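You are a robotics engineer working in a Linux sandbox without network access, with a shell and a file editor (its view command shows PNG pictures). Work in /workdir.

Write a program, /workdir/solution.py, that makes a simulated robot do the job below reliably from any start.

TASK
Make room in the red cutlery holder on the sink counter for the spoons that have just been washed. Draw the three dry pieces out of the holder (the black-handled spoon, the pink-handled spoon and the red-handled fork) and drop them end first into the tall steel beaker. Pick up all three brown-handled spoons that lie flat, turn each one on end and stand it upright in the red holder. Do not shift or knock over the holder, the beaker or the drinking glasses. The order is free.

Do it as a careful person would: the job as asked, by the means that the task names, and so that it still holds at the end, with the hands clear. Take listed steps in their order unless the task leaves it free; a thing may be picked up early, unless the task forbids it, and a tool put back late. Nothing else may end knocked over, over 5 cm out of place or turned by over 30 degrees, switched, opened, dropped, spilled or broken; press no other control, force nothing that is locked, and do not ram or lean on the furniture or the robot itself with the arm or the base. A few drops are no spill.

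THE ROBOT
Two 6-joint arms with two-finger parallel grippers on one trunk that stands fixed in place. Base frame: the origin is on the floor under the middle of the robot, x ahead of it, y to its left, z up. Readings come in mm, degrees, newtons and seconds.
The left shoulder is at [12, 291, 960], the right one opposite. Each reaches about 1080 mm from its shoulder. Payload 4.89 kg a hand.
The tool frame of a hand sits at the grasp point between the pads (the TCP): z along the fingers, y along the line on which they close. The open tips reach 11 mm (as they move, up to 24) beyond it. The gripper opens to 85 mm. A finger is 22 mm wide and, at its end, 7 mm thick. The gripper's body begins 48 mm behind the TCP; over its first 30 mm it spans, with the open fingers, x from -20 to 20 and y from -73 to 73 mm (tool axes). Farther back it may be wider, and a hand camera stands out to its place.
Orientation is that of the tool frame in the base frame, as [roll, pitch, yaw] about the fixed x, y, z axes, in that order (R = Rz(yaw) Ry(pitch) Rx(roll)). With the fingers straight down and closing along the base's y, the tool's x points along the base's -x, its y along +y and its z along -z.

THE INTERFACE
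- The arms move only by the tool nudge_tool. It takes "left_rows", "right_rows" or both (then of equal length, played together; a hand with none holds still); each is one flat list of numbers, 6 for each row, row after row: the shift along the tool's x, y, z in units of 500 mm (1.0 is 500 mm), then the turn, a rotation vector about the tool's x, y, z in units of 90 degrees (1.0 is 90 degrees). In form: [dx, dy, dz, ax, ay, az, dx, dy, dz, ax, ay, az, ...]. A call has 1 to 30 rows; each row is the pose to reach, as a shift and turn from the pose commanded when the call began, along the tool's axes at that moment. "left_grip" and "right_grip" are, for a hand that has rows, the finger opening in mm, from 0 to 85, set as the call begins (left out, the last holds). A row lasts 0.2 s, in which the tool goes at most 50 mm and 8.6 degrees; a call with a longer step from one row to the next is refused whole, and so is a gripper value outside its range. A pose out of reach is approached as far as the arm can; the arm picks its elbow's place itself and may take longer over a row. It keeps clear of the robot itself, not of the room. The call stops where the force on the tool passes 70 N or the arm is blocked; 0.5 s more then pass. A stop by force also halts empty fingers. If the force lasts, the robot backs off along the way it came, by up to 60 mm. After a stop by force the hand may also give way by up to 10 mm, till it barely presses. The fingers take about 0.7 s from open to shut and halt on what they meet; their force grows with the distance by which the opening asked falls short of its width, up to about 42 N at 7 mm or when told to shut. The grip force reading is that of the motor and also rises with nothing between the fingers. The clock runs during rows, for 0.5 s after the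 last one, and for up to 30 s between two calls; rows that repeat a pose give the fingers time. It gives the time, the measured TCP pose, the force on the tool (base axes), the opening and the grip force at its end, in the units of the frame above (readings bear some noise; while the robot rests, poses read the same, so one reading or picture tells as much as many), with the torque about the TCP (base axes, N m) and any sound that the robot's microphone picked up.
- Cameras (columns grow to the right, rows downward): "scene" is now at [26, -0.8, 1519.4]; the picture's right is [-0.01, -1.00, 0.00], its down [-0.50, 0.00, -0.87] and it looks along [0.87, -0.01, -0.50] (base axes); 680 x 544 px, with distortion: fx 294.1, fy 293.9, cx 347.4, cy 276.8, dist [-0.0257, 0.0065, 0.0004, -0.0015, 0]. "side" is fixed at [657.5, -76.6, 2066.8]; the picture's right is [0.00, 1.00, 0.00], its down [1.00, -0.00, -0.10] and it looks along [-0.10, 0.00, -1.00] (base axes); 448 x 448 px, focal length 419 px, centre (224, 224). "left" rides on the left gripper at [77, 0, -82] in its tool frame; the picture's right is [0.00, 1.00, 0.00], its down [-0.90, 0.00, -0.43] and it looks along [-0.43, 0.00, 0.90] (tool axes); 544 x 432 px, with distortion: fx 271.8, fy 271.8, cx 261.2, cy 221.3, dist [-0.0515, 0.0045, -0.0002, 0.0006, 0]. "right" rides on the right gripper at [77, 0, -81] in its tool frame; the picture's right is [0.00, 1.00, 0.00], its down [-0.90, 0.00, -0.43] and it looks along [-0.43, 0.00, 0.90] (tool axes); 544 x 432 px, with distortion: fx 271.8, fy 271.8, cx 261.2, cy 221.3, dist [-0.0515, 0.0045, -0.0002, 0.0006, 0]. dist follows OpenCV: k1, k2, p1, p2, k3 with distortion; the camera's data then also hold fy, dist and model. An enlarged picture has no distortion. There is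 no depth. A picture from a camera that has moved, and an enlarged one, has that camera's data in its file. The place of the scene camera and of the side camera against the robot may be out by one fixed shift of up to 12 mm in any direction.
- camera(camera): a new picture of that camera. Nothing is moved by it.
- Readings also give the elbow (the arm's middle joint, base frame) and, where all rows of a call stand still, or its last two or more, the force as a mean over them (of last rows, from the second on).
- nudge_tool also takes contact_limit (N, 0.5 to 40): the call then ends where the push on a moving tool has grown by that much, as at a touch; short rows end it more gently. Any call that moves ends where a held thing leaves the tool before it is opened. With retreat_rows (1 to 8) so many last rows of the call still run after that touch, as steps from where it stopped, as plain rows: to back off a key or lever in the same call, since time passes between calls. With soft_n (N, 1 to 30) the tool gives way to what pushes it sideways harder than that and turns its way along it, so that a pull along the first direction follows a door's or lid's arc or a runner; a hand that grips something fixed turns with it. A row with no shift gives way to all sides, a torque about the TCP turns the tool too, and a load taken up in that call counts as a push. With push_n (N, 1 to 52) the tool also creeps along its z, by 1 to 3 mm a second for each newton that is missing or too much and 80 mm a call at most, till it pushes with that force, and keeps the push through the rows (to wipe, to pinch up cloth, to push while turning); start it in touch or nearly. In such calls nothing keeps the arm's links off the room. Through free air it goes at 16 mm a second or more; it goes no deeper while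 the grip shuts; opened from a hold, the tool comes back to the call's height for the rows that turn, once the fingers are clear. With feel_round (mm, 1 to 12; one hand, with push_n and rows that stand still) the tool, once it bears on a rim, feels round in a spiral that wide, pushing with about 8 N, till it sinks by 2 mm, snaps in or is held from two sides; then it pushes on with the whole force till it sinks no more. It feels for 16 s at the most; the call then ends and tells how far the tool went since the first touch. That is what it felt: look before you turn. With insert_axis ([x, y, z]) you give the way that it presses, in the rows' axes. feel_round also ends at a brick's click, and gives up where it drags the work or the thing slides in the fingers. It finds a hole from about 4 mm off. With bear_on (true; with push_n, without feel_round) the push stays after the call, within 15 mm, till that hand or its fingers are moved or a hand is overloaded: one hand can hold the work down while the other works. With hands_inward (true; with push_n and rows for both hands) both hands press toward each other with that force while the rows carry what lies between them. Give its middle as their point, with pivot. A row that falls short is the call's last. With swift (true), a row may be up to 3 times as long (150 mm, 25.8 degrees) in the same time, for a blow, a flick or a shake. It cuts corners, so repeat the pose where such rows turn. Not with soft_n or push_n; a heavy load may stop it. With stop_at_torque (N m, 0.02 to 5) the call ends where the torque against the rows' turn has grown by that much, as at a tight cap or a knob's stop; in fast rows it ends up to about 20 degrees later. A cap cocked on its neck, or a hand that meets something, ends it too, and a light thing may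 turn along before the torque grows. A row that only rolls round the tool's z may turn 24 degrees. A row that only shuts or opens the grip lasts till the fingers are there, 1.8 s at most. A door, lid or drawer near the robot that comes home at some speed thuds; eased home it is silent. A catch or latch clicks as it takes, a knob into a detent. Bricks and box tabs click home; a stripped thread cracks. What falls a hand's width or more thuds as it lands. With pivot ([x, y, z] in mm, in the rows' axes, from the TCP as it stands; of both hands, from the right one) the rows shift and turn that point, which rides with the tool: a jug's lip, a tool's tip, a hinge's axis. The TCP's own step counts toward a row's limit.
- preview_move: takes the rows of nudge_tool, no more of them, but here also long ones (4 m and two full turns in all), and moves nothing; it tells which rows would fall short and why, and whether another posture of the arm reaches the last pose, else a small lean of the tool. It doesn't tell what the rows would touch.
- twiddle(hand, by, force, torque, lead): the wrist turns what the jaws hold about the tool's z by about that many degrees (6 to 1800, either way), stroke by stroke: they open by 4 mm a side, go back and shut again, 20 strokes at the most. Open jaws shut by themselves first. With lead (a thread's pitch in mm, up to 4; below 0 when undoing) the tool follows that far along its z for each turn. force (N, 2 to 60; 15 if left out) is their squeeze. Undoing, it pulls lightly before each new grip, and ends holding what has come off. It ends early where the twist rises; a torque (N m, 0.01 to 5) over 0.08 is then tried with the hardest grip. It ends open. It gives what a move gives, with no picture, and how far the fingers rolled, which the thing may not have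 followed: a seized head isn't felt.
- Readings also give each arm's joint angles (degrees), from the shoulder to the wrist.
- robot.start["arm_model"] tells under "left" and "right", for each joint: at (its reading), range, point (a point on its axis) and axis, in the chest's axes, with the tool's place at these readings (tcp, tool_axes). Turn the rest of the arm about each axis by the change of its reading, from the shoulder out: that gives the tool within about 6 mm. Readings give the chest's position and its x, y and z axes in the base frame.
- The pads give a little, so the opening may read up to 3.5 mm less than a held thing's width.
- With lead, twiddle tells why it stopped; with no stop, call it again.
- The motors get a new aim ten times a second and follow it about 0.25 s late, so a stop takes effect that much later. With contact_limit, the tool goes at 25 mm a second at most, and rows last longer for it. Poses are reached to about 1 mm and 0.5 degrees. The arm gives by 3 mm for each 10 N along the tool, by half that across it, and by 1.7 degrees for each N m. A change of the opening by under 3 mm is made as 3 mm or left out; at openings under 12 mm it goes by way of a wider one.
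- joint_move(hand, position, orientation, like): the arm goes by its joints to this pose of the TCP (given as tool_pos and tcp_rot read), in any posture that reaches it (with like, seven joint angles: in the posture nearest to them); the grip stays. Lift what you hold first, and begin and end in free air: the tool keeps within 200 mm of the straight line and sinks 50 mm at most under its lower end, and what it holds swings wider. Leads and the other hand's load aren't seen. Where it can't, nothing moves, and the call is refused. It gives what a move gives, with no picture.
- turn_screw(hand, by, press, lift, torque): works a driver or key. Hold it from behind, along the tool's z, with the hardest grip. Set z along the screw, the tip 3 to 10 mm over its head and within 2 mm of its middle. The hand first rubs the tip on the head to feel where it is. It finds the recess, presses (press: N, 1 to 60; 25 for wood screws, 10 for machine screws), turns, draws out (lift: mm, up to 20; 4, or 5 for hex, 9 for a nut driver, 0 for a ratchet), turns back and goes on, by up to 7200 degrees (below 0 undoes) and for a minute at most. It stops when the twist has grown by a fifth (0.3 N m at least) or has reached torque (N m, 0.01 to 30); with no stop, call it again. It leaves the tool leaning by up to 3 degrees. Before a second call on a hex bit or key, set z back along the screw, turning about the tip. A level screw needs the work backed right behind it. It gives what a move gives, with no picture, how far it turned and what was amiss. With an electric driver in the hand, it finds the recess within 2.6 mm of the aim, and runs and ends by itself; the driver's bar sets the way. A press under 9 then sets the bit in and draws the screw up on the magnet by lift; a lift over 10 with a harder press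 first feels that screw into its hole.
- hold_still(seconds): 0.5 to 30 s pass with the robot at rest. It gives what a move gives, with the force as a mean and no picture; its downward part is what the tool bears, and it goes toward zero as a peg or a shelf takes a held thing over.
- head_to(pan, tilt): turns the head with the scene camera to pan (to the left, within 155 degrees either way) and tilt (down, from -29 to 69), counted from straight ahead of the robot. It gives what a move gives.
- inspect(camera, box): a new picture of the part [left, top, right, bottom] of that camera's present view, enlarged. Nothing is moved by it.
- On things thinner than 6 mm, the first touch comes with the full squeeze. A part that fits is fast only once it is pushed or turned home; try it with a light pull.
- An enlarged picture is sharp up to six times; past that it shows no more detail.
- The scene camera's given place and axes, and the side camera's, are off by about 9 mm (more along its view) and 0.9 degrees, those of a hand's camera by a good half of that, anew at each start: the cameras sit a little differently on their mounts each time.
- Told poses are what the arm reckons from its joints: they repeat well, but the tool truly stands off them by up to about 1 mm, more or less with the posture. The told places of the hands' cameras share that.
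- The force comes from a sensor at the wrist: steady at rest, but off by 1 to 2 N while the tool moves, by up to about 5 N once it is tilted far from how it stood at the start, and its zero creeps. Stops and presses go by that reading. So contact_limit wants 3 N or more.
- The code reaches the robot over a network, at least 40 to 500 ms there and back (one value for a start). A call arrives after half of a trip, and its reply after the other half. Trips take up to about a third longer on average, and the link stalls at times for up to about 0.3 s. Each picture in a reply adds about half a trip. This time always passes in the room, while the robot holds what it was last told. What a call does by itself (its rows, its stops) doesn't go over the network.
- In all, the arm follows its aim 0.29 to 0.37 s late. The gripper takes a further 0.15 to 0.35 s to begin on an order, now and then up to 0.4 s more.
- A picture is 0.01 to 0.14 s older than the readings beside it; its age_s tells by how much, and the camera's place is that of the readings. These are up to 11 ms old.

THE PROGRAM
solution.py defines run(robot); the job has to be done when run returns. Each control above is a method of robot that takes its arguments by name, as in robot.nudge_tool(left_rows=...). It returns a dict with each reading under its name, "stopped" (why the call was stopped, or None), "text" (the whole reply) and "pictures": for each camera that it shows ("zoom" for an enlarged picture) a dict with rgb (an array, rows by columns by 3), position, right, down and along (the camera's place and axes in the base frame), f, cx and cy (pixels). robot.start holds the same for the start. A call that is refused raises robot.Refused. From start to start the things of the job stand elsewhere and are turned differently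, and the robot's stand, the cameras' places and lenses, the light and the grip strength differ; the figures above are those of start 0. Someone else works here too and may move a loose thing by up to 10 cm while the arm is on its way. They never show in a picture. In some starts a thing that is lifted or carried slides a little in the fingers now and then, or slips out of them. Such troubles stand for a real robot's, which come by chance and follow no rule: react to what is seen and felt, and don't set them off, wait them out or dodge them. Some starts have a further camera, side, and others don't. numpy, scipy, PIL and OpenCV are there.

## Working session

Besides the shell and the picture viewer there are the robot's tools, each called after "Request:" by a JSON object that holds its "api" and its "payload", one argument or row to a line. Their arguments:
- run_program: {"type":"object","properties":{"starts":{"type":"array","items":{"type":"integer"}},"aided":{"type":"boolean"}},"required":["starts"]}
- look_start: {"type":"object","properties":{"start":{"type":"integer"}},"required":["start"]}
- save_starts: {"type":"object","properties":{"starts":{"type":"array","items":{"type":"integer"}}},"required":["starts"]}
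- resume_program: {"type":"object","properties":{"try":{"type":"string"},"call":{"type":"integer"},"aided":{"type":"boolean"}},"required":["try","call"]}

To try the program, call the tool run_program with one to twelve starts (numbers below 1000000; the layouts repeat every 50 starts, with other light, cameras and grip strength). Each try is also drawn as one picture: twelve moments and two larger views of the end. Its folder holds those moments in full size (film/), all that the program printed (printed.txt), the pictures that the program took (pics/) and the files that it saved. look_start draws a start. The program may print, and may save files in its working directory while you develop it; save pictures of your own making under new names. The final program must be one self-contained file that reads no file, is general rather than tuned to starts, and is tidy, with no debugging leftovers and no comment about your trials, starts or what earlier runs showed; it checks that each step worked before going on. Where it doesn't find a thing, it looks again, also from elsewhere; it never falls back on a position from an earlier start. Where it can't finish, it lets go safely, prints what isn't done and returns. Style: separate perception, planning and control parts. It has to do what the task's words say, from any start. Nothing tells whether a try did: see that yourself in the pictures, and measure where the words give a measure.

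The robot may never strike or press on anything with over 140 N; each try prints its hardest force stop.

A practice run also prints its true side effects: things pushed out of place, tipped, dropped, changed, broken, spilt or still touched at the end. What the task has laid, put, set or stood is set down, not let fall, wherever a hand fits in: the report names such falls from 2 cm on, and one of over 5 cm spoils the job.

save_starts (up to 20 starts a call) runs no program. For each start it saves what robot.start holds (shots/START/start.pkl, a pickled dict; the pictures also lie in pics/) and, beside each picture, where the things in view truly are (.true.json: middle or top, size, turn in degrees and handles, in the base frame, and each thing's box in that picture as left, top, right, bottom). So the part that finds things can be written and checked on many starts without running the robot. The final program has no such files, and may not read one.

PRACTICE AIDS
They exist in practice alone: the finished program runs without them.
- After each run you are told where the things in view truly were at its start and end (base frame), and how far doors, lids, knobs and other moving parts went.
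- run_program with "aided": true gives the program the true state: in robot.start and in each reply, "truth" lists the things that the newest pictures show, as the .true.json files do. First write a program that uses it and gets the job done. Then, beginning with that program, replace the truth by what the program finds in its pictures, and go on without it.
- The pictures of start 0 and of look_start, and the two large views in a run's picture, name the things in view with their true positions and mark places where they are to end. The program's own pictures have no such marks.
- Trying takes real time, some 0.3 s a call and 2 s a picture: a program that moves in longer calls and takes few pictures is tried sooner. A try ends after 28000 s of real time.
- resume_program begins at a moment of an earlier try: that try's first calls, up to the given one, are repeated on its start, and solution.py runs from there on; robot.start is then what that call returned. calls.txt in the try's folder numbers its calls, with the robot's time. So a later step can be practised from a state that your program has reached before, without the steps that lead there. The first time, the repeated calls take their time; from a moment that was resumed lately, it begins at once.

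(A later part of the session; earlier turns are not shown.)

```bash
cd /workdir && cat src/d_ctrl.py
```

```text
# ==================================================================================================
# Control
# ==================================================================================================

MOST_STEPS = 70
MOST_TRIES = 10                                 # at one step
MOST_DELIVERY_TRIES = 3                         # before the piece is laid down and gripped anew
HEAD_TURNS = ((0, 43), (12, 52), (-12, 35))     # pan and tilt
HOLDER_VIEW_SETS = (((32, 12), (50, -8)),       # elevation and bearing
                    ((45, -35), (30, -5), (52, 10)),
                    ((35, 70), (30, 40), (50, 35)))
CALIBRATION_POSES = np.array([                  # of the left hand; those of the right one are mirrored
    (450, -20, 1185, 180, 0, -10), (520, -30, 1185, 180, 0, 25), (520, 270, 1260, 180, 0, 25),
    (550, 20, 1190, 105, 0, 25), (520, 40, 1230, 25, 0, 52)], float)


class Setback(Exception):
    """A step did not work out; the job goes on from a fresh look."""


class Slip(Setback):
    """The held piece left the fingers."""

    def __init__(self, piece):
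        super().__init__(f"a {piece.kind} slipped out of the fingers")
        self.piece = piece


def block(middle, half):
    """The corners of a box."""
    return middle + np.array(list(itertools.product((-1, 1), repeat=3))) * half


def enlarge(robot, camera, view, points):
    """An enlarged picture of the part of a camera's view that holds the points."""
    pixels = view.project(points)
    share = np.clip((np.ptp(pixels, axis=0) / view.size).max(), 0.2, 1.0)
    size = np.floor(share * view.size)
    low = np.clip((pixels.min(0) + pixels.max(0) - size) / 2, 0, view.size - size)
    box = [int(value) for value in (*low, *(low + size))]
    return robot.inspect(camera=camera, box=box)["pictures"]["zoom"]


class Hand:
    """One arm with its gripper and camera."""

    def __init__(self, robot, name, scene):
        self.robot, self.name = robot, name
        self.side = 1 if name == "left" else -1
        self.arm = Arm(robot.start["arm_model"][name], robot.start["chest position"], self.side, scene)
        self.readings = robot.start
        self.mount = None               # correction of the camera's pose
        self.counter = COUNTER_HEIGHT   # as this camera sees it
        self.load = None                # the held piece, in the tool frame
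        self.load_width = 0.0

    @property
    def pose(self):
        turn = Rotation.from_euler("xyz", self.readings[self.name + "_tcp_rot"], degrees=True)
        return hand_pose(self.readings[self.name + "_tool_pos"], turn.as_matrix())

    @property
    def opening(self):
        return min(self.readings[self.name + "_opening"], WIDE_OPEN)

    @property
    def fingers(self):
        return finger_spheres(self.opening, self.load)

    @property
    def viewing_fingers(self):
        """The fingers as they are for a picture: wide open, unless they hold something."""
        return self.fingers if self.load else finger_spheres(WIDE_OPEN)

    def send(self, rows, opening=None, **options):
        options[self.name + "_rows"] = [float(value) for value in np.ravel(rows)]
        if opening is not None and not self.load:
            options[self.name + "_grip"] = float(opening)
        self.readings = self.robot.nudge_tool(**options)
        if self.load and self.opening < 0.4 * self.load_width:
            piece, self.load = self.load.out_of_tool(self.pose), None
            raise Slip(piece)

    def play(self, poses, **options):
        """Go through the poses in one call. True unless the call was stopped."""
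        start = self.pose
        axes = tool_axes(start)
        turns = Rotation.from_matrix(axes.T @ tool_axes(poses)).as_rotvec(degrees=True)
        self.send(np.hstack([(poses[:, :3] - start[:3]) @ axes / 500, turns / 90]), **options)
        return self.readings["stopped"] is None

    def follow(self, corners, step, turn, **options):
        poses = np.vstack([between(a, b, step, turn)[1:] for a, b in zip(corners, corners[1:])])
        for part in np.array_split(poses, math.ceil(len(poses) / 22)):
            if not self.play(part, **options):
                raise Setback(f"the {self.name} arm was stopped: {self.readings['stopped']}")
            if effort(self.pose, nearest_turn(part[-1], self.pose)) > 12:
                raise Setback(f"the {self.name} arm fell short of its goal")

    def move(self, goal, step=30.0):
        """Go straight to a pose nearby."""
        self.follow([self.pose, nearest_turn(goal, self.pose)], step, 5.0)

    def feel(self, goal, step):
        """Go straight towards a pose until something is touched. True if it was."""
        poses = between(self.pose, nearest_turn(goal, self.pose), step, 2.0)[1:]
        return not all(self.play(part, contact_limit=4.0)
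                       for part in np.array_split(poses, math.ceil(len(poses) / 30)))

    def settle(self, goal, tolerance):
        """Feel the way down to where a touch is due at `goal`; tell how much higher it came."""
        touched = self.feel(shifted(goal, 14 * UP), 5.0)
        if not touched and not self.feel(shifted(goal, -18 * UP), 2.0):
            raise Setback("nothing was felt where the hand should have come to rest")
        height = self.pose[2] - goal[2]
        if height > tolerance:
            raise Setback(f"something was in the way {height:.0f} mm above the goal")
        return height

    def travel(self, goals, opening=None):
        """Go round all obstacles to the first of the goals that there is a way to."""
        fingers = self.fingers
        if opening is not None and not self.load:
            fingers = np.vstack([fingers, finger_spheres(opening)])
        for goal in goals[:5]:
            corners = self.arm.route(self.pose, goal, fingers)
            if corners:
                self.follow(corners, 34.0 if self.load else 42.0, 7.0, opening=opening)
                return
        raise Setback(f"the {self.name} arm has no free way")

    def back_off(self):
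        """Rise straight out of whatever the hand is in."""
        rise = way_up(self.arm, self.pose, np.vstack([self.fingers, self.viewing_fingers]))
        if rise:
            self.move(shifted(self.pose, rise * UP), 15)

    def rest(self):
        goal = rest_pose(self.side)
        if effort(self.pose, nearest_turn(goal, self.pose)) < 20:
            return
        if self.arm.scene.holder is None:
            self.move(goal, 42)
        else:
            self.travel([goal], WIDE_OPEN)

    def set_opening(self, opening):
        self.send(np.zeros(6), opening)

    def take(self, piece, grip):
        """Close on the piece and make sure that it is between the pads."""
        self.set_opening(0)
        width = self.opening
        if abs(width - grip.width) > 4:
            self.set_opening(grip.opening)
            raise Setback(f"the fingers closed to {width:.0f} mm instead of {grip.width:.0f} mm")
        self.load, self.load_width = as_gripped(piece, self.pose), width

    def let_go(self):
        self.load = None
        self.set_opening(self.opening + 9)

    def put_aside(self):
        """Lower the held piece where it is until it rests on something, and leave it there."""
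        self.feel(shifted(self.pose, (self.counter - self.pose[2]) * UP), 5.0)
        self.let_go()
        self.back_off()

    def picture(self):
        return self.robot.camera(camera=self.name)["pictures"][self.name]

    def close_up(self, points):
        axes = tool_axes(self.pose)
        lens = dict(self.robot.start["pictures"][self.name], right=axes[:, 1],
                    along=axes @ SIGHT_IN_TOOL, down=np.cross(axes @ SIGHT_IN_TOOL, axes[:, 1]),
                    position=self.pose[:3] + axes @ CAMERA_IN_TOOL)
        return enlarge(self.robot, self.name, View(lens), points)

    def look(self, points=None):
        """A view from the hand's camera, enlarged to the given points if there are any."""
        view = View(self.picture() if points is None else self.close_up(points), self.mount)
        view.hide_fingers(self.pose, self.opening)
        return view

    def view_load(self):
        """See how the held piece really sits in the fingers."""
        pose = self.pose
        piece = self.load.out_of_tool(pose)
        view = self.look(np.vstack([block(piece.point(end), 22) for end in (-110, 75)]))
        if abs(self.load.axes[1, 1]) > 0.6:
            pivot = pose[:3] + tool_axes(pose) @ PINCH_POINT
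            self.load = find_held(view, piece, pivot).into_tool(pose)
        return view


class Lookout:
    """Moves the cameras about and keeps the scene up to date."""

    def __init__(self, robot, scene, hands):
        self.robot, self.scene, self.hands = robot, scene, hands
        self.head_turns = itertools.cycle(HEAD_TURNS)
        self.calibration_shifts = itertools.cycle([(0, 0, 0), (20, 30, -20), (-25, 10, 15)])

    def use(self, hand):
        """Make a hand ready for work, with the other one out of its way."""
        for other in self.hands:
            if other is not hand:
                other.rest()
        if hand.mount is None:
            self.calibrate(hand)
        self.scene.counter = hand.counter

    def calibrate(self, hand):
        shift, pictures = next(self.calibration_shifts), []
        for pose in CALIBRATION_POSES:
            pose = shifted(pose, shift) * (1, hand.side, 1, hand.side, 1, 1)
            hand.travel([pose, shifted(pose, (-50, 0, 40))], WIDE_OPEN)
            pictures.append(hand.picture())
        fit = calibrate(pictures, self.scene.origin - (150, 100))
        if fit is None:
            raise Setback(f"the pictures of the {hand.name} hand do not agree")
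        hand.mount, hand.counter = fit

    def head_views(self):
        """The whole counter as the head's camera sees it, with the arms out of the way."""
        for hand in self.hands:
            hand.rest()
        pan, tilt = next(self.head_turns)
        self.robot.head_to(pan=pan, tilt=tilt)
        whole = View(self.robot.camera(camera="scene")["pictures"]["scene"])
        middle = np.append(np.mean(WORK_AREA, axis=0), COUNTER_HEIGHT)
        parts = [block(middle + (0, y, 0), (260, 290, 0)) for y in (-350, 350, 0)]
        return [whole] + [View(enlarge(self.robot, "scene", whole, part)) for part in parts]

    def survey(self):
        """Find all things roughly with the head's camera, then the containers exactly."""
        scene, views = self.scene, self.head_views()
        vantages = itertools.chain(views[:1], (View(hand.picture()) for hand in self.hands))
        holder = next(filter(None, (sight_holder(view, scene.counter) for view in vantages)), None)
        if holder is None:
            raise Setback("the holder is not to be seen")
        scene.holder, scene.origin = holder, holder.rim[:2]
        scene.beaker = find_beaker(views, WORK_AREA, scene.counter)
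        scene.tray = find_tray(views, WORK_AREA, scene.counter)
        scene.lying = self.suspects(views, 0.3)
        hand = self.nearer_hand(scene.holder.rim if scene.beaker is None else scene.beaker)
        self.use(hand)
        scene.tray = self.locate(hand, find_tray, scene.tray, "tray")
        self.view_beaker(hand)
        self.view_holder(hand, 50, -8)
        scene.origin = scene.holder.rim[:2]

    def nearer_hand(self, point):
        return max(self.hands, key=lambda hand: hand.side * point[1])

    def suspects(self, views, least_score):
        """What may be lying pieces in the head's views."""
        area = self.scene.origin + WORKTOP + np.array([[-70], [70]])
        return find_lying(views, area, self.scene.counter, self.lying_kinds(), least_score)[:3]

    def lying_kinds(self):
        return {"spoon"} | self.scene.dry_strays()

    def look_down(self, hand, spot):
        """A view from over the spot, or None if the hand can't get there."""
        poses = overhead_views(hand.arm, spot, hand.pose, hand.load, hand.viewing_fingers)
        if not poses:
            return None
        hand.travel(poses, WIDE_OPEN)
        return hand.look()

    def locate(self, hand, find, last_seen, name):
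        """Look for a container from above: where it was last seen, then all over the counter."""
        scene = self.scene
        spots = scene.spots(280, BEAKER_HEIGHT)
        if last_seen is not None:
            lead = np.append(last_seen[:2], spots[0][2])
            spots = sorted([lead, *spots], key=lambda spot: np.linalg.norm(spot - lead))
        for spot in spots:
            view = self.look_down(hand, spot)
            found = find([view], around(spot, 250), scene.counter) if view else None
            if found is not None:
                return found
        raise Setback(f"the {name} is not to be seen")

    def view_beaker(self, hand):
        for _ in range(3):
            last_seen = self.scene.beaker
            self.scene.beaker = self.locate(hand, find_beaker, last_seen, "beaker")
            if last_seen is not None and np.linalg.norm(self.scene.beaker - last_seen) < 50:
                return

    def view_holder(self, hand, elevation, bearing):
        """A close view into the holder."""
        scene = self.scene
        for _ in range(3):
            rim = scene.holder.rim
            hand.travel(holder_views(hand.arm, elevation, bearing, hand.pose, hand.viewing_fingers),
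                        WIDE_OPEN)
            view = hand.look(block(rim, (60, 95, 25)))
            holder = find_holder([view], around(rim, 200), scene.counter)
            scene.holder = holder or self.locate(hand, find_holder, rim, "holder")
            if np.linalg.norm(scene.holder.rim - rim) < 15:
                return view
        raise Setback("the holder is not seen twice in the same place")

    def view_counter(self, hand, spot):
        """The pieces that lie around the spot, the nearest first."""
        scene, view = self.scene, self.look_down(hand, spot)
        if view is None:
            scene.lying = [piece for piece in scene.lying if np.linalg.norm(piece.centre - spot) > 30]
            return []
        found = find_lying([view], around(spot, 260), scene.counter, self.lying_kinds(), 0.5)
        for piece in found:
            piece.washed &= all(other.washed for other in scene.lying
                                if other.kind == piece.kind and other.resembles(piece))
        unseen = [piece for piece in scene.lying
                  if np.linalg.norm(piece.centre - spot) > 30
                  and not view.shows(piece.point(np.linspace(-110, 110, 9))).all()
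                  and not any(piece.resembles(other) for other in found)]
        scene.lying = found + unseen
        return sorted(found, key=lambda piece: np.linalg.norm(piece.centre - spot))

    def view_lying(self, hand, piece):
        """The piece as it lies now, seen from straight above, or None."""
        for _ in range(3):
            spot = piece.centre
            piece = next(iter(self.view_counter(hand, spot)), None)
            if piece is None or np.linalg.norm(piece.centre - spot) < 45:
                break
        return piece

    def search_counter(self, thorough):
        """Look for more lying pieces. True if there are any."""
        scene = self.scene
        spots = [piece.centre for piece in self.suspects(self.head_views(), 0.3 if thorough else 0.5)]
        if thorough:
            spots += sorted(scene.spots(220, HALF_THICKNESS), key=lambda spot: spot[1])
        for spot in spots:
            hand = self.nearer_hand(spot)
            self.use(hand)
            if self.view_counter(hand, spot):
                return True
        return False

    def check_container(self, hand):
        """Make sure that the container for the held piece is still around it."""
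        scene, views = self.scene, [hand.look()]
        if hand.load.washed:
            expected = scene.holder.rim
            holder = find_holder(views, around(expected, 200), scene.counter)
            seen = holder.rim if holder else None
        else:
            expected = scene.beaker
            seen = find_beaker(views, around(expected, 200), scene.counter)
        if seen is not None and np.linalg.norm(seen - expected) > 25:
            raise Setback("the container is no longer where it was seen")


class Job:
    """The steps of the job and their order."""

    def __init__(self, robot):
        self.robot = robot
        self.scene = Scene()
        self.hands = [Hand(robot, name, self.scene) for name in ("right", "left")]
        self.lookout = Lookout(robot, self.scene, self.hands)
        self.hand = self.hands[0]   # the one at work
        self.surveyed = False
        self.finished = False
        self.tries = 0              # setbacks since a piece last came into or left the hand
        self.blank_looks = 0        # looks into the holder, one after another, that showed nothing

    def use(self, hand):
        self.lookout.use(hand)
        self.hand = hand

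    def choose(self, options, skip, what):
        """The best option, or after setbacks one of the next best."""
        options = list(itertools.islice(options, skip + 1))
        if not options:
            raise Setback(f"there is no room to {what}")
        return options[skip % len(options)]

    def draw(self):
        """Draw a dry piece out of the holder."""
        self.use(self.lookout.nearer_hand(self.scene.beaker))
        scene, hand = self.scene, self.hand
        angles = HOLDER_VIEW_SETS[(self.blank_looks + self.tries // 2) % len(HOLDER_VIEW_SETS)]
        views = [self.lookout.view_holder(hand, *pair) for pair in angles]
        pieces = find_standing(views, scene.holder, scene.dry, 0.72 - 0.04 * self.blank_looks)
        if not pieces:
            self.blank_looks += 1
            scene.holder_emptied = self.blank_looks == len(HOLDER_VIEW_SETS)
            return
        piece, grip = self.choose(drawing_plans(hand.arm, pieces), self.tries // 2,
                                  "grip a piece in the holder")
        hand.set_opening(grip.opening)
        hand.travel([grip.before])
        if hand.feel(grip.at, 4.0) and hand.pose[2] > grip.at[2] + 4:
            hand.move(grip.before)
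            raise Setback("a finger met something on its way to a piece in the holder")
        hand.take(piece, grip)
        self.blank_looks = 0
        hand.follow([hand.pose, shifted(hand.pose, 12 * UP), nearest_turn(grip.after, hand.pose)], 15, 3)

    def pick(self):
        """Pick up a piece that lies on the counter."""
        scene = self.scene
        hands = {hand.arm: hand for hand in (self.hand, *self.hands)}
        arm, piece = next_to_pick(list(hands), scene.lying)
        hand = hands[arm]
        self.use(hand)
        piece = self.lookout.view_lying(hand, piece)
        if piece is None:
            raise Setback("a piece is not where it was seen")
        others = [other for other in scene.lying if other is not piece]
        grip = upending_grip(arm, piece, others) if self.tries % 4 < 3 else None
        grip = grip or shifting_grip(arm, piece, others)
        if grip is None:
            raise Setback(f"the {hand.name} hand has no room to take a lying {piece.kind}")
        hand.set_opening(grip.opening)
        hand.travel([grip.before])
        height = hand.settle(grip.at, 9)
        lengthening = finger_reach(grip.width) - finger_reach(grip.opening)
        hand.move(shifted(grip.at, (height + lengthening + 0.2) * UP))
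        level = scene.counter + height + HALF_THICKNESS
        hand.take(replace(piece, centre=np.append(piece.centre[:2], level)), grip)
        scene.lying = others
        hand.move(grip.after, 15)

    def lay_down(self):
        """Lay the held piece where it is easy to take by its head."""
        hand, scene = self.hand, self.scene
        plan = laying_plan(hand.arm, hand.load, hand.pose, scene.lying)
        if plan is None:
            raise Setback(f"there is no room to lay the {hand.load.kind} down")
        pose, piece = plan
        above = shifted(pose, HOVER * UP)
        hand.travel([above])
        hand.settle(pose, 20)
        hand.let_go()
        scene.lying.append(piece)
        hand.move(above)

    def deliver(self):
        """Stand the held piece in its container."""
        hand, scene = self.hand, self.scene
        doubtful = hand.load.kind == "spoon" and "spoon" in scene.dry_strays()
        if hand.load.washed or doubtful:
            self.lookout.view_holder(hand, 42, 0)
        view = hand.view_load()
        if doubtful:
            hand.load.washed = has_brown_handle(view, hand.load.out_of_tool(hand.pose))
        if not hand.load.washed:
            self.lookout.view_beaker(hand)
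        above, _ = self.choose(insertions(hand.arm, hand.load), self.tries, "put the piece in")
        hand.travel([above])
        hand.view_load()
        above, down = self.choose(insertions(hand.arm, hand.load), self.tries, "put the piece in")
        hand.travel([above])
        piece = hand.load.out_of_tool(down)
        hand.settle(down, 18)
        self.lookout.check_container(hand)
        hand.let_go()
        scene.note_delivered(piece)
        hand.move(withdrawn(hand.pose), 20)

    def step(self):
        scene, hand = self.scene, self.hand
        if not self.surveyed:
            self.lookout.survey()
            self.surveyed, self.tries = True, 0
        elif hand.load and self.tries < MOST_DELIVERY_TRIES and any(insertions(hand.arm, hand.load)):
            self.deliver()
        elif hand.load:
            self.lay_down()
        elif scene.dry and not scene.holder_emptied:
            self.draw()
        elif scene.lying:
            self.pick()
        else:
            self.finished = not self.lookout.search_counter(thorough=bool(scene.undone() or scene.dropped))

    def attempt(self, action):
        """Do something; after a setback, say so. True if it worked."""
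        try:
            action()
        except (Setback, self.robot.Refused) as setback:
            print(f"Setback: {setback}")
            self.tries += 1
            if isinstance(setback, Slip):
                self.scene.note_fallen(setback.piece)
            return False
        return True

    def run(self):
        for _ in range(MOST_STEPS):
            was_empty = self.hand.load is None
            if not self.attempt(self.step) and self.surveyed:
                for hand in self.hands:
                    self.attempt(hand.back_off)
            if was_empty != (self.hand.load is None):
                self.tries = 0
            if self.finished or self.tries > MOST_TRIES:
                break
        for way_to_let_go in (self.lay_down, self.hand.put_aside):
            if self.hand.load:
                self.attempt(way_to_let_go)
        for hand in self.hands:
            self.attempt(hand.rest)
        undone = self.scene.undone()
        print("Not done: " + "; ".join(undone) if undone else "Done.")


def run(robot):
    Job(robot).run()
```

```bash
cd /workdir && sed -n 190,215p src/c_plan.py; cat src/b_perc.py
```

```text
    def unwound(self, pose):
        """The pose with its yaw counted from the wrist's stop, which faces away from the shoulder."""
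        azimuth = self.solve(pose[None])[1][0]
        return np.array([*pose[:3], azimuth + (pose[3] - azimuth) % 360, *pose[4:]])

    def route(self, start, goal, fingers):
        """Corner poses of the shortest free way through a small roadmap, or None."""
        start, goal = self.unwound(start), self.unwound(goal)
        front = self.scene.origin[0] - 220
        spots = [start[:2], goal[:2], *((front, self.side * y) for y in (0, 160, 320))]
        heights = [start[2], goal[2], *(self.scene.counter + np.array([150, 270, 380, 440]))]
        turns = [start[3:], goal[3:], (start[3], 0, 0), (goal[3], 0, 0)]
        vias = [self.unwound(np.array([*spot, height, *turn]))
                for spot, height, turn in itertools.product(spots, heights, turns)]
        nodes = [start, goal] + [via for via in vias if self.can_wait(via, fingers)]
        room = [min(ROUTE_MARGIN, self.clearance(node[None], fingers)[0] - 2) for node in nodes]
        if room[1] < -ROUTE_MARGIN:
            return None
        queue, reached = [(0.0, 0.0, (0,))], set()
        while queue:
            _, cost, path = heapq.heappop(queue)
            here = path[-1]
            if here in reached:
                continue
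            if len(path) > 1:
                way = between(nodes[path[-2]], nodes[here], 15, 4)
# ==================================================================================================
# Perception
# ==================================================================================================

class View:
    """A picture with its camera. `mount` corrects the told camera pose: shift, then turn."""

    def __init__(self, picture, mount=(0.0,) * 6):
        told = Rotation.from_matrix(
            np.column_stack([picture["right"], picture["down"], picture["along"]]))
        self.rgb = picture["rgb"]
        self.position = np.asarray(picture["position"], float) + told.apply(mount[:3])
        self.axes = (told * Rotation.from_rotvec(mount[3:6], degrees=True)).as_matrix()
        self.focal = np.array([picture["f"], picture.get("fy", picture["f"])])
        self.middle = np.array([picture["cx"], picture["cy"]])
        self.distortion = np.asarray(picture.get("dist", np.zeros(5)), float)
        self.size = np.array(self.rgb.shape[1::-1])
        self.clear = np.pad(np.ones(self.size[::-1] - 6, np.uint8), 3)
        self.edge_fields = {}

    def hide(self, corners):
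        """Leave what lies behind a convex body out of all matching."""
        hull = cv2.convexHull(np.rint(self.project(corners)).astype(np.int32))
        cv2.fillConvexPoly(self.clear, hull, 0)

    def hide_fingers(self, pose, opening):
        tip, pad = finger_reach(opening), opening / 2
        sections = [(11, pad, pad + 11, tip), (13, pad, pad + 17, tip - 39),
                    (17, pad + 1, pad + 19, tip - 42), (18, pad / 2 + 2, 68, -60)]
        for side, pair in itertools.product((-1, 1), zip(sections, sections[1:])):
            corners = [(x, side * y, z) for half, *span, z in pair for x in (-half, half) for y in span]
            self.hide(pose[:3] + np.array(corners) @ tool_axes(pose).T)

    def project(self, points):
        seen = (points - self.position) @ self.axes
        flat = np.clip(seen[..., :2] / np.maximum(seen[..., 2:], 1e-3), -2.0, 2.0)
        if self.distortion.any():
            k1, k2, p1, p2, k3 = self.distortion
            x, y = flat[..., 0], flat[..., 1]
            square = x * x + y * y
            gain = 1 + square * (k1 + square * (k2 + square * k3))
            flat = np.stack([x * gain + 2 * p1 * x * y + p2 * (square + 2 * x * x),
                             y * gain + 2 * p2 * x * y + p1 * (square + 2 * y * y)], -1)
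        return flat * self.focal + self.middle

    def shows(self, points):
        return sample(self.clear, self.project(points)) > 0

    def on_plane(self, pixels, height):
        flat = ((pixels - self.middle) / self.focal).reshape(-1, 1, 2)
        flat = cv2.undistortPoints(flat, np.eye(3), self.distortion).reshape(-1, 2)
        rays = np.column_stack([flat, np.ones(len(flat))]) @ self.axes.T
        return self.position + rays * (height - self.position[2]) / rays[:, 2:]

    def pixels_per_mm(self, point):
        return self.focal[0] / max((point - self.position) @ self.axes[:, 2], 50.0)

    def colours(self, points):
        return sample(self.rgb, self.project(points)).astype(float)

    def edge_match(self, outline, origins, axes, slack, seen=True):
        """For each pose, how well edges run along the outline's visible part, within `slack` mm."""
        blur = round(slack * self.pixels_per_mm(origins[0]) * 2) / 2
        if blur not in self.edge_fields:
            edges = edge_field(self.rgb, self.clear, blur)
            self.edge_fields[blur] = np.dstack([edges, self.clear]) * self.clear[..., None]
        pixels = self.project(place(outline[:, :3], origins, axes))
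        ahead = self.project(place(outline[:, :3] + outline[:, 3:], origins, axes))
        found = sample(self.edge_fields[blur], pixels)
        match = (found[..., :2] * doubled(unit(ahead - pixels))).sum(-1)
        return (match * seen).mean(1) / (0.8 * (found[..., 2] * seen).mean(1) + 0.2)


def sample(image, pixels):
    """The image's values at the given pixels; zero outside it."""
    columns, rows = np.moveaxis(np.rint(pixels).astype(int), -1, 0)
    inside = (columns >= 0) & (columns < image.shape[1]) & (rows >= 0) & (rows < image.shape[0])
    values = image[rows * inside, columns * inside]
    values[~inside] = 0
    return values


def doubled(directions):
    """Directions with their angle doubled, so that opposite ones become equal."""
    x, y = directions[..., 0], directions[..., 1]
    return np.stack([x * x - y * y, 2 * x * y], -1)


def edge_field(rgb, mask, blur):
    """Doubled edge direction at each pixel; its length nears 1 wherever an edge is clear."""
    tones = cv2.GaussianBlur(np.log(rgb.astype(np.float32) + 25), (0, 0), 1.0)
    slopes = np.stack([cv2.Sobel(tones, -1, 1, 0), cv2.Sobel(tones, -1, 0, 1)], -1) / 8
    energy = (slopes ** 2).sum((2, 3))
    edges = -doubled(slopes).sum(2) * (mask / (energy + 0.025 ** 2))[..., None]
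    return cv2.GaussianBlur(edges, (0, 0), max(blur, 0.5))


def plan_image(views, corner, shape, height, step):
    """The views laid onto a level plane (columns along x, rows along y), and where they reach."""
    rows, columns = np.indices(shape)
    points = np.stack([corner[0] + columns * step, corner[1] + rows * step,
                       np.full(shape, height)], -1)
    image, covered = np.zeros((*shape, 3), np.uint8), np.zeros(shape, bool)
    for view in views:
        pixels = view.project(points).astype(np.float32)
        inside = view.shows(points)
        blur = 0.35 * step * view.pixels_per_mm(points.mean((0, 1)))
        smooth = cv2.GaussianBlur(view.rgb, (0, 0), blur)
        image[inside] = cv2.remap(smooth, pixels, None, cv2.INTER_CUBIC)[inside]
        covered |= inside
    return image, covered


def climb(score, start, spread, rounds=9, count=200):
    """Maximise a score of many parameter rows near `start` by the cross-entropy method."""
    random = np.random.default_rng(0)
    mean, covariance = np.array(start, float), np.diag(np.square(spread))
    for _ in range(rounds):
        trials = np.vstack([mean, random.multivariate_normal(mean, covariance, count)])
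        best = trials[np.argsort(-score(trials))[:count // 12]]
        mean, covariance = best.mean(0), 0.85 * np.cov(best.T) + 0.15 * covariance
    return mean, float(score(mean[None])[0])


# --- Outlines: rows of [point, direction] in the frame of the thing ---

def line(start, end, count):
    start, end = np.array(start, float), np.array(end, float)
    points = start + (np.arange(count)[:, None] + 0.5) / count * (end - start)
    return np.hstack([points, np.tile(unit(end - start), (count, 1))])


def ellipse(middle, half_x, half_y, count):
    spokes = heading(np.arange(count) * 360.0 / count)
    scale = (half_x, half_y, 0.0)
    return np.hstack([spokes * scale + (middle, 0, 0), unit(np.cross(UP, spokes) * scale)])


def bar(start, end, width, count, middle=0.0, height=0.0):
    """The two long edges of a strip that runs along x."""
    return np.vstack([line((start, y, height), (end, y, height), count)
                      for y in (middle - width / 2, middle + width / 2)])


HANDLE_SIDES = bar(-HALF_LENGTH, 0, HANDLE_WIDTH, 9, height=1.0)
HANDLE_ENDS = np.vstack([line((x, -6, 2), (x, 6, 2), 6) for x in (-HALF_LENGTH, 0)])
HANDLE_CORE = bar(-88, -4, 5, 20, height=3.0)
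HANDLE_HALO = np.vstack([bar(-90, 0, 26, 14), bar(-125, -98, 4, 5), bar(6, 25, 16, 2)])
NECK = bar(4, 38, 6, 4, height=2.0)
TINES = (-9.7, -3.25, 3.25, 9.7)
HEADS = {
    "spoon": ellipse(HEAD_MIDDLE, 27.5, 17.7, 28) + (0, 0, 2, 0, 0, 0),
    "fork": np.vstack([*(bar(60, 92, 3.2, 2, y) for y in TINES), bar(39, 56, 23, 3),
                       *(line((93.3, y - 1, 0), (93.3, y + 1, 0), 2) for y in TINES),
                       *(line((38, 4 * side, 0), (38, 11 * side, 0), 3) for side in (-1, 1)),
                       line((57, -11, 0), (57, 11, 0), 6)]),
}
WHOLE = {kind: np.vstack([HANDLE_SIDES, HANDLE_ENDS, NECK, head]) for kind, head in HEADS.items()}
BEAKER_RIM = np.vstack([ellipse(0, radius, radius, 48) for radius in BEAKER_RADII])
TRAY_RIM = ellipse(0, TRAY_RADIUS, TRAY_RADIUS, 96)


def around(point, reach):
    """A square search area."""
    return point[:2] - reach, point[:2] + reach


def level_poses(parameters, height):
    """Origins and axes for rows of [x, y, yaw, apparent scale]."""
    origins = np.column_stack([parameters[:, :2], np.full(len(parameters), height)])
    return origins, yaw_axes(parameters[:, 2]) * parameters[:, 3, None, None]


def refine_level(view, outline, origin, yaw, play):
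    """The best fit of a level outline within a few times `play`, as (score, origin, yaw)."""
    def score(rows, slack):
        return view.edge_match(outline, *level_poses(rows, origin[2]), slack) - 12 * (rows[:, 3] - 1) ** 2

    fit = (*origin[:2], yaw, 1.0)
    fit, _ = climb(lambda rows: score(rows, 1.3), fit, (play, play, 2, 0.025), rounds=4, count=150)
    fit, best = climb(lambda rows: score(rows, 0.5), fit, (1, 1, 1, 0.012), rounds=5, count=120)
    return best, np.append(fit[:2], origin[2]), fit[2]


def clearest(views, points):
    """The view that shows the points most fully and in most detail."""
    return max(views, key=lambda view: view.shows(points).mean() ** 4 * view.pixels_per_mm(points[0]))


def search_level(views, outline, area, height, yaws, count):
    """The best fits of an outline that lies level in the area, as (score, origin, yaw, view)."""
    step = 1.5
    corner = np.array(area[0])
    shape = tuple(((np.array(area[1]) - corner) / step).astype(int)[::-1])
    image, covered = plan_image(views, corner, shape, height, step)
    edges = edge_field(image, cv2.erode(covered.astype(np.uint8), np.ones((7, 7))), 0.7)
    radius = int(np.linalg.norm(outline[:, :2], axis=1).max() / step) + 2
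    best, best_yaw = np.full(shape, -1.0), np.zeros(shape)
    for yaw in yaws:
        turn = yaw_axes(yaw)[:2, :2].T
        columns, rows = np.rint(outline[:, :2] @ turn / step).astype(int).T + radius
        kernel = np.zeros((2 * radius + 1, 2 * radius + 1, 2), np.float32)
        np.add.at(kernel, (rows, columns), doubled(outline[:, 3:5] @ turn) / len(outline))
        match = sum(cv2.filter2D(edges[..., k], -1, kernel[..., k], borderType=cv2.BORDER_CONSTANT)
                    for k in range(2))
        best_yaw[match > best] = yaw
        best = np.maximum(best, match)
    fits = []
    for _ in range(count):
        row, column = np.unravel_index(best.argmax(), shape)
        cv2.circle(best, (int(column), int(row)), int(18 / step), -1.0, -1)
        origin = np.append(corner + step * np.array([column, row]), height)
        yaw = best_yaw[row, column]
        view = clearest(views, origin + outline[:, :3] @ yaw_axes(yaw).T)
        fits.append((*refine_level(view, outline, origin, yaw, 2.0), view))
    return sorted(fits, key=lambda fit: -fit[0])


# --- Calibration of a hand camera ---

def match_patches(first, second, middle, height, reach):
    """Pixels of the same spots of the counter's pattern in two views."""
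    corner, shape, half = middle[:2] - (200, 300), (600, 400), 18
    plans, shared = [], np.ones(shape, np.uint8)
    for view in (first, second):
        image, covered = plan_image([view], corner, shape, height, 1.0)
        tones = np.log(image.astype(np.float32).mean(2) + 8)
        plans.append(cv2.GaussianBlur(tones, (0, 0), 1) - cv2.GaussianBlur(tones, (0, 0), 6))
        shared &= covered
    wide = half + reach
    shared = cv2.erode(shared, np.ones((2 * wide + 1, 2 * wide + 1)), borderValue=0)
    pairs = []
    for row, column in np.argwhere(shared[::20, ::20]) * 20:
        likeness = cv2.matchTemplate(
            plans[1][row - wide:row + wide + 1, column - wide:column + wide + 1],
            plans[0][row - half:row + half + 1, column - half:column + half + 1],
            cv2.TM_CCOEFF_NORMED)
        _, peak, _, (x, y) = cv2.minMaxLoc(likeness)
        if peak < 0.8 or not (0 < x < 2 * reach and 0 < y < 2 * reach):
            continue
        before = np.array([likeness[y, x - 1], likeness[y - 1, x]])
        after = np.array([likeness[y, x + 1], likeness[y + 1, x]])
        bend = before + after - 2 * peak
        if bend.max() < -0.03:
            spot = corner + (column, row)
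            shift = np.array([x, y]) - reach + (before - after) / (2 * bend)
            pairs.append([(*spot, height), (*(spot + shift), height)])
    pairs = np.reshape(pairs, (-1, 2, 3))
    return first.project(pairs[:, 0]), second.project(pairs[:, 1])


def calibrate(pictures, middle):
    """The mount correction and counter height at which the pictures agree, or None."""
    spread = np.array([5, 5, 5, 0.5, 0.5, 0.5, 3])

    def mismatch(fit, matches):
        views, height = [View(picture, fit) for picture in pictures], COUNTER_HEIGHT + fit[6]
        return np.concatenate([(views[i].on_plane(a, height) - views[j].on_plane(b, height))[:, :2]
                               for i, j, a, b in matches]).ravel()

    fit = np.zeros(7)
    stages = [(count, 14, 10.0) for count in range(2, len(pictures) + 1)] + [(len(pictures), 4, 1.0)]
    for count, reach, caution in stages:
        views = [View(picture, fit) for picture in pictures]
        matches = [(i, j, *match_patches(views[i], views[j], middle, COUNTER_HEIGHT + fit[6], reach))
                   for i, j in itertools.combinations(range(count), 2)]
        matches = [match for match in matches if len(match[2]) >= 15]
        if len(matches) < count - 1:
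            return None
        fit = least_squares(lambda x, m=matches, c=caution: np.append(mismatch(x, m), c * x / spread),
                            fit, loss="soft_l1", f_scale=0.5 * caution).x
    if np.median(np.abs(mismatch(fit, matches))) > 0.6:
        return None
    return fit[:6], COUNTER_HEIGHT + fit[6]


# --- Containers ---

def holder_outline(eye=None):
    """The edges of the holder's rim and divider; with an eye, those that stand out to it."""
    radius = 15.5
    core = np.append(HOLDER_HALF - radius, 0.0)
    normals = list(heading(np.arange(15.0, 360, 30)))
    points = [core * np.sign(normal) for normal in normals]
    for axis, sign in itertools.product((0, 1), (-1, 1)):
        for share in np.linspace(-0.95, 0.95, 18 - 8 * axis):
            points.append(core * np.where(np.arange(3) == axis, sign, share))
            normals.append(np.eye(3)[axis] * sign)
    points, normals = np.array(points), np.array(normals)
    outer, inner = (np.hstack([points + normals * out - 1.8 * UP, np.cross(UP, normals)])
                    for out in (radius, radius - HOLDER_WALL))
    if eye is not None:
        facing = ((eye - outer[:, :3]) * normals).sum(1) > 0
        outer, inner = outer[~facing], inner[facing]
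    return np.vstack([outer, inner, bar(-40, 44, HOLDER_WALL, 6, height=-5.8)])


def redness(colours):
    return (colours @ (1, -2, 1)) / (colours.sum(-1) + 10)


def sight_holder(view, counter):
    """The holder as its red front shows it from afar, or None."""
    front = 4 - HOLDER_HALF[0]
    face = np.vstack([line((front, -72, z), (front, 72, z), 10) for z in (4, 12, 30, 55)])
    beside = np.vstack([*(line((front - x, -72, 0), (front - x, 72, 0), 10) for x in (6, 18)),
                        *(line((front, y, 0), (front, y, 60), 5) for y in (-95, -83, 83, 95))])
    feet = np.array(list(itertools.product(range(600, 1000, 4), range(-300, 300, 4), [counter])))
    inner, outer = (redness(view.colours(feet[:, None] + part[:, :3])).mean(1) for part in (face, beside))
    best = np.argmax(inner - outer)
    return Holder(feet[best] + HOLDER_HEIGHT * UP, 0.0) if inner[best] > outer[best] + 0.12 else None


def refine_holder(view, holder):
    """The holder's pose near the given one, and how clearly its red rim shows there."""
    outline = holder_outline(holder.local(view.position))
    score, rim, yaw = refine_level(view, outline, holder.rim, holder.yaw, 3.0)
    holder = Holder(rim, wrap(2 * yaw) / 2)
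    inside = holder.world(outline[:, :3] * 0.93)
    red = redness(view.colours(inside[view.shows(inside)])) > 0.12
    return holder, score * red.sum() / max(len(red), 1)


def find_holder(views, area, counter):
    """The holder, or None."""
    fits = search_level(views, holder_outline(), area, counter + HOLDER_HEIGHT,
                        np.arange(-90, 90, 4.0), 6)
    holder, score = max((refine_holder(view, Holder(rim, yaw))
                         for _, rim, yaw, view in fits), key=lambda fit: fit[1])
    return holder if score > 0.35 else None


def beaker_flanks(view, rim):
    """How clearly the upright sides of a beaker show under this rim."""
    sideways = unit(np.cross(UP, view.position - rim)) * np.mean(BEAKER_RADII)
    flanks = np.vstack([line(side * sideways - 10 * UP, side * sideways - BEAKER_HEIGHT * UP, 16)
                        for side in (-1, 1)])
    return view.edge_match(flanks, rim[None], np.eye(3)[None], 1.5)[0]


def find_beaker(views, area, counter):
    """The middle of the beaker's rim, or None."""
    fits = search_level(views, BEAKER_RIM, area, counter + BEAKER_HEIGHT, [0.0], 8)
    fits = [(score + 0.4 * beaker_flanks(view, rim), rim) for score, rim, _, view in fits if score > 0.6]
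    return max(fits, key=lambda fit: fit[0], default=(0, None))[1]


def tray_pinkness(view, middle):
    inside, outside = (
        np.percentile(redness(view.colours(middle + TRAY_RIM[:, :3] * scale)), 60) for scale in (0.9, 1.2))
    return np.clip((inside - outside) / 0.04, 0, 1) * (inside < 0.2)


def find_tray(views, area, counter):
    """The middle of the pink tray that the glasses stand on, or None."""
    fits = search_level(views, TRAY_RIM, area, counter + TRAY_HEIGHT, [0.0], 16)
    score, middle = max(((score * tray_pinkness(view, middle), middle) for score, middle, _, view in fits),
                        key=lambda fit: fit[0])
    return middle if score > 0.2 else None


# --- Cutlery ---

def part_tones(view, piece, part):
    points = piece.centre + part[:, :3] @ piece.axes.T
    return np.log(view.colours(points[view.shows(points)]) + 8)


def handle_solidity(view, piece):
    """How much the handle looks like a plain bar that differs from its surroundings."""
    inner, outer = (part_tones(view, piece, part) for part in (HANDLE_CORE, HANDLE_HALO))
    if min(len(inner), len(outer)) < 12:
        return 0.0
    plain, unlike = (np.linalg.norm(tones - np.median(inner, axis=0), axis=1) for tones in (inner, outer))
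    return (unlike[:, None] > plain + 0.12).mean()


def has_brown_handle(view, piece):
    colours = view.colours(piece.centre + HANDLE_CORE[:, :3] @ piece.axes.T)
    red, green, blue = np.log(np.median(colours, axis=0) + 8)
    return bool(blue + 0.09 < green < red < green + 0.58)


def find_lying(views, area, counter, kinds, least_score):
    """The pieces of the given kinds that lie flat in the area, the clearest first."""
    candidates = []
    for kind in kinds:
        for score, centre, yaw, view in search_level(
                views, WHOLE[kind], area, counter + HALF_THICKNESS + 1, np.arange(0, 360, 3.0), 10):
            piece = Piece(kind, centre, yaw_axes(yaw), washed=kind == "spoon")
            candidates.append(replace(piece, score=score * handle_solidity(view, piece)))
    return distinct(candidates, least_score, np.linspace(-70, 70, 8))


def distinct(pieces, least_score, stations):
    """The clear pieces, less those that are only a poorer fit to the same spot."""
    kept = []
    for piece in sorted(pieces, key=lambda p: -p.score):
        spots = piece.point(stations)[:, None]
        overlaps = [np.linalg.norm(spots - other.point(stations), axis=-1).min(1) < 16
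                    for other in kept]
        if piece.score > least_score and all(overlap.mean() < 0.2 for overlap in overlaps):
            kept.append(piece)
    return kept


def standing_poses(rows, holder):
    """Origins and axes for rows of [head x, head y, foot x, foot y, spin] in the holder's frame."""
    lean = (rows[:, :2] - rows[:, 2:4]) / (HALF_LENGTH + HEAD_MIDDLE)
    along = unit(np.column_stack([lean, np.sqrt(np.maximum(1 - (lean ** 2).sum(1), 0.1))]))
    across = unit(np.cross(along, heading(rows[:, 4])))
    feet = np.column_stack([rows[:, 2:4], np.full(len(rows), HOLDER_FLOOR + 1 - HOLDER_HEIGHT)])
    axes = np.stack([along, across, np.cross(along, across)], -1)
    return holder.world(feet + along * HALF_LENGTH), yaw_axes(holder.yaw) @ axes


def standing_score(rows, outline, views, holder, slack):
    """Edge match of the part of each posed outline that the holder's walls leave in sight."""
    origins, axes = standing_poses(rows, holder)
    points = holder.local(place(outline[:, :3], origins, axes))
    inner = HOLDER_HALF - HOLDER_WALL
    total, weight = 0.0, 0.0
    for view in views:
        eye = holder.local(view.position)
        crossing = eye[:2] + (points - eye)[..., :2] * eye[2] / (eye[2] - points[..., 2:])
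        seen = (points[..., 2] > 0) | (np.abs(crossing) < inner).all(-1)
        sight = unit(view.position - origins - HEAD_MIDDLE * axes[:, :, 0])
        facing = np.abs((sight * axes[:, :, 2]).sum(1))
        total += facing * view.edge_match(outline, origins, axes, slack, seen)
        weight += facing
    trespass = (np.maximum(np.abs(rows[:, 2:4]) - inner, 0).sum(1)
                + np.maximum(-rows[:, 3] * np.sign(rows[:, 1]), 0))
    return total / np.maximum(weight, 0.9) - 0.01 * trespass


def find_standing(views, holder, kinds, least_score):
    """The pieces that stand head up in the holder, from two or more views, the clearest first."""
    random = np.random.default_rng(0)
    depth, width = HOLDER_HALF - HOLDER_WALL
    rows = random.uniform((-depth, 4, -depth, 4, -90), (depth, width, depth, width, 90), (60000, 5))
    rows[::2] *= (1, -1, 1, -1, 1)
    candidates = []
    for kind in sorted(set(kinds)):
        outline = np.vstack([HEADS[kind], NECK])
        rough = np.concatenate([standing_score(part, HEADS[kind][::2], views, holder, 1.5)
                                for part in np.split(rows, 10)])
        for _ in range(12):
            fit = rows[rough.argmax()]
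            rough[np.linalg.norm(rows[:, :2] - fit[:2], axis=1) < 5.5] = -1
            for slack, spread in ((1.2, (3, 3, 18, 18, 20)), (0.4, (1.5, 2.5, 8, 8, 10))):
                fit, score = climb(
                    lambda trials, o=outline, s=slack: standing_score(trials, o, views, holder, s),
                    fit, spread, count=300)
            origins, axes = standing_poses(fit[None], holder)
            candidates.append(Piece(kind, origins[0], axes[0], score))
    return distinct(candidates, least_score, np.array([HEAD_MIDDLE]))[:len(kinds)]


def find_held(view, piece, pivot):
    """Where a held piece really is: it may have slid between the pads and swung about `pivot`."""
    spread = np.array([6.0, 7.0, 1.2, 6.0, 0.5, 2.0])   # turn about and shift along its axes

    def poses(rows):
        turns = Rotation.from_rotvec(rows[:, :3] @ piece.axes.T, degrees=True).as_matrix()
        arms = piece.centre - pivot + rows[:, 3:] @ piece.axes.T
        return pivot + np.einsum("nij,nj->ni", turns, arms), turns @ piece.axes

    def score(rows, slack):
        origins, axes = poses(rows)
        facing = np.minimum(np.abs(((view.position - origins) * axes[:, :, 2]).sum(1)) / 22, 1)
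        doubt = 0.004 * ((rows / spread) ** 2).sum(1)
        return facing * view.edge_match(WHOLE[piece.kind], origins, axes, slack) - doubt

    rows = np.random.default_rng(0).normal(size=(8000, 6)) * spread
    fit, quality = max((climb(lambda trials: score(trials, 0.4), start, spread / 3)
                        for start in rows[np.argsort(-score(rows, 0.8))[:4]]), key=lambda fit: fit[1])
    origins, axes = poses(fit[None])
    return replace(piece, centre=origins[0], axes=axes[0], score=quality)
```

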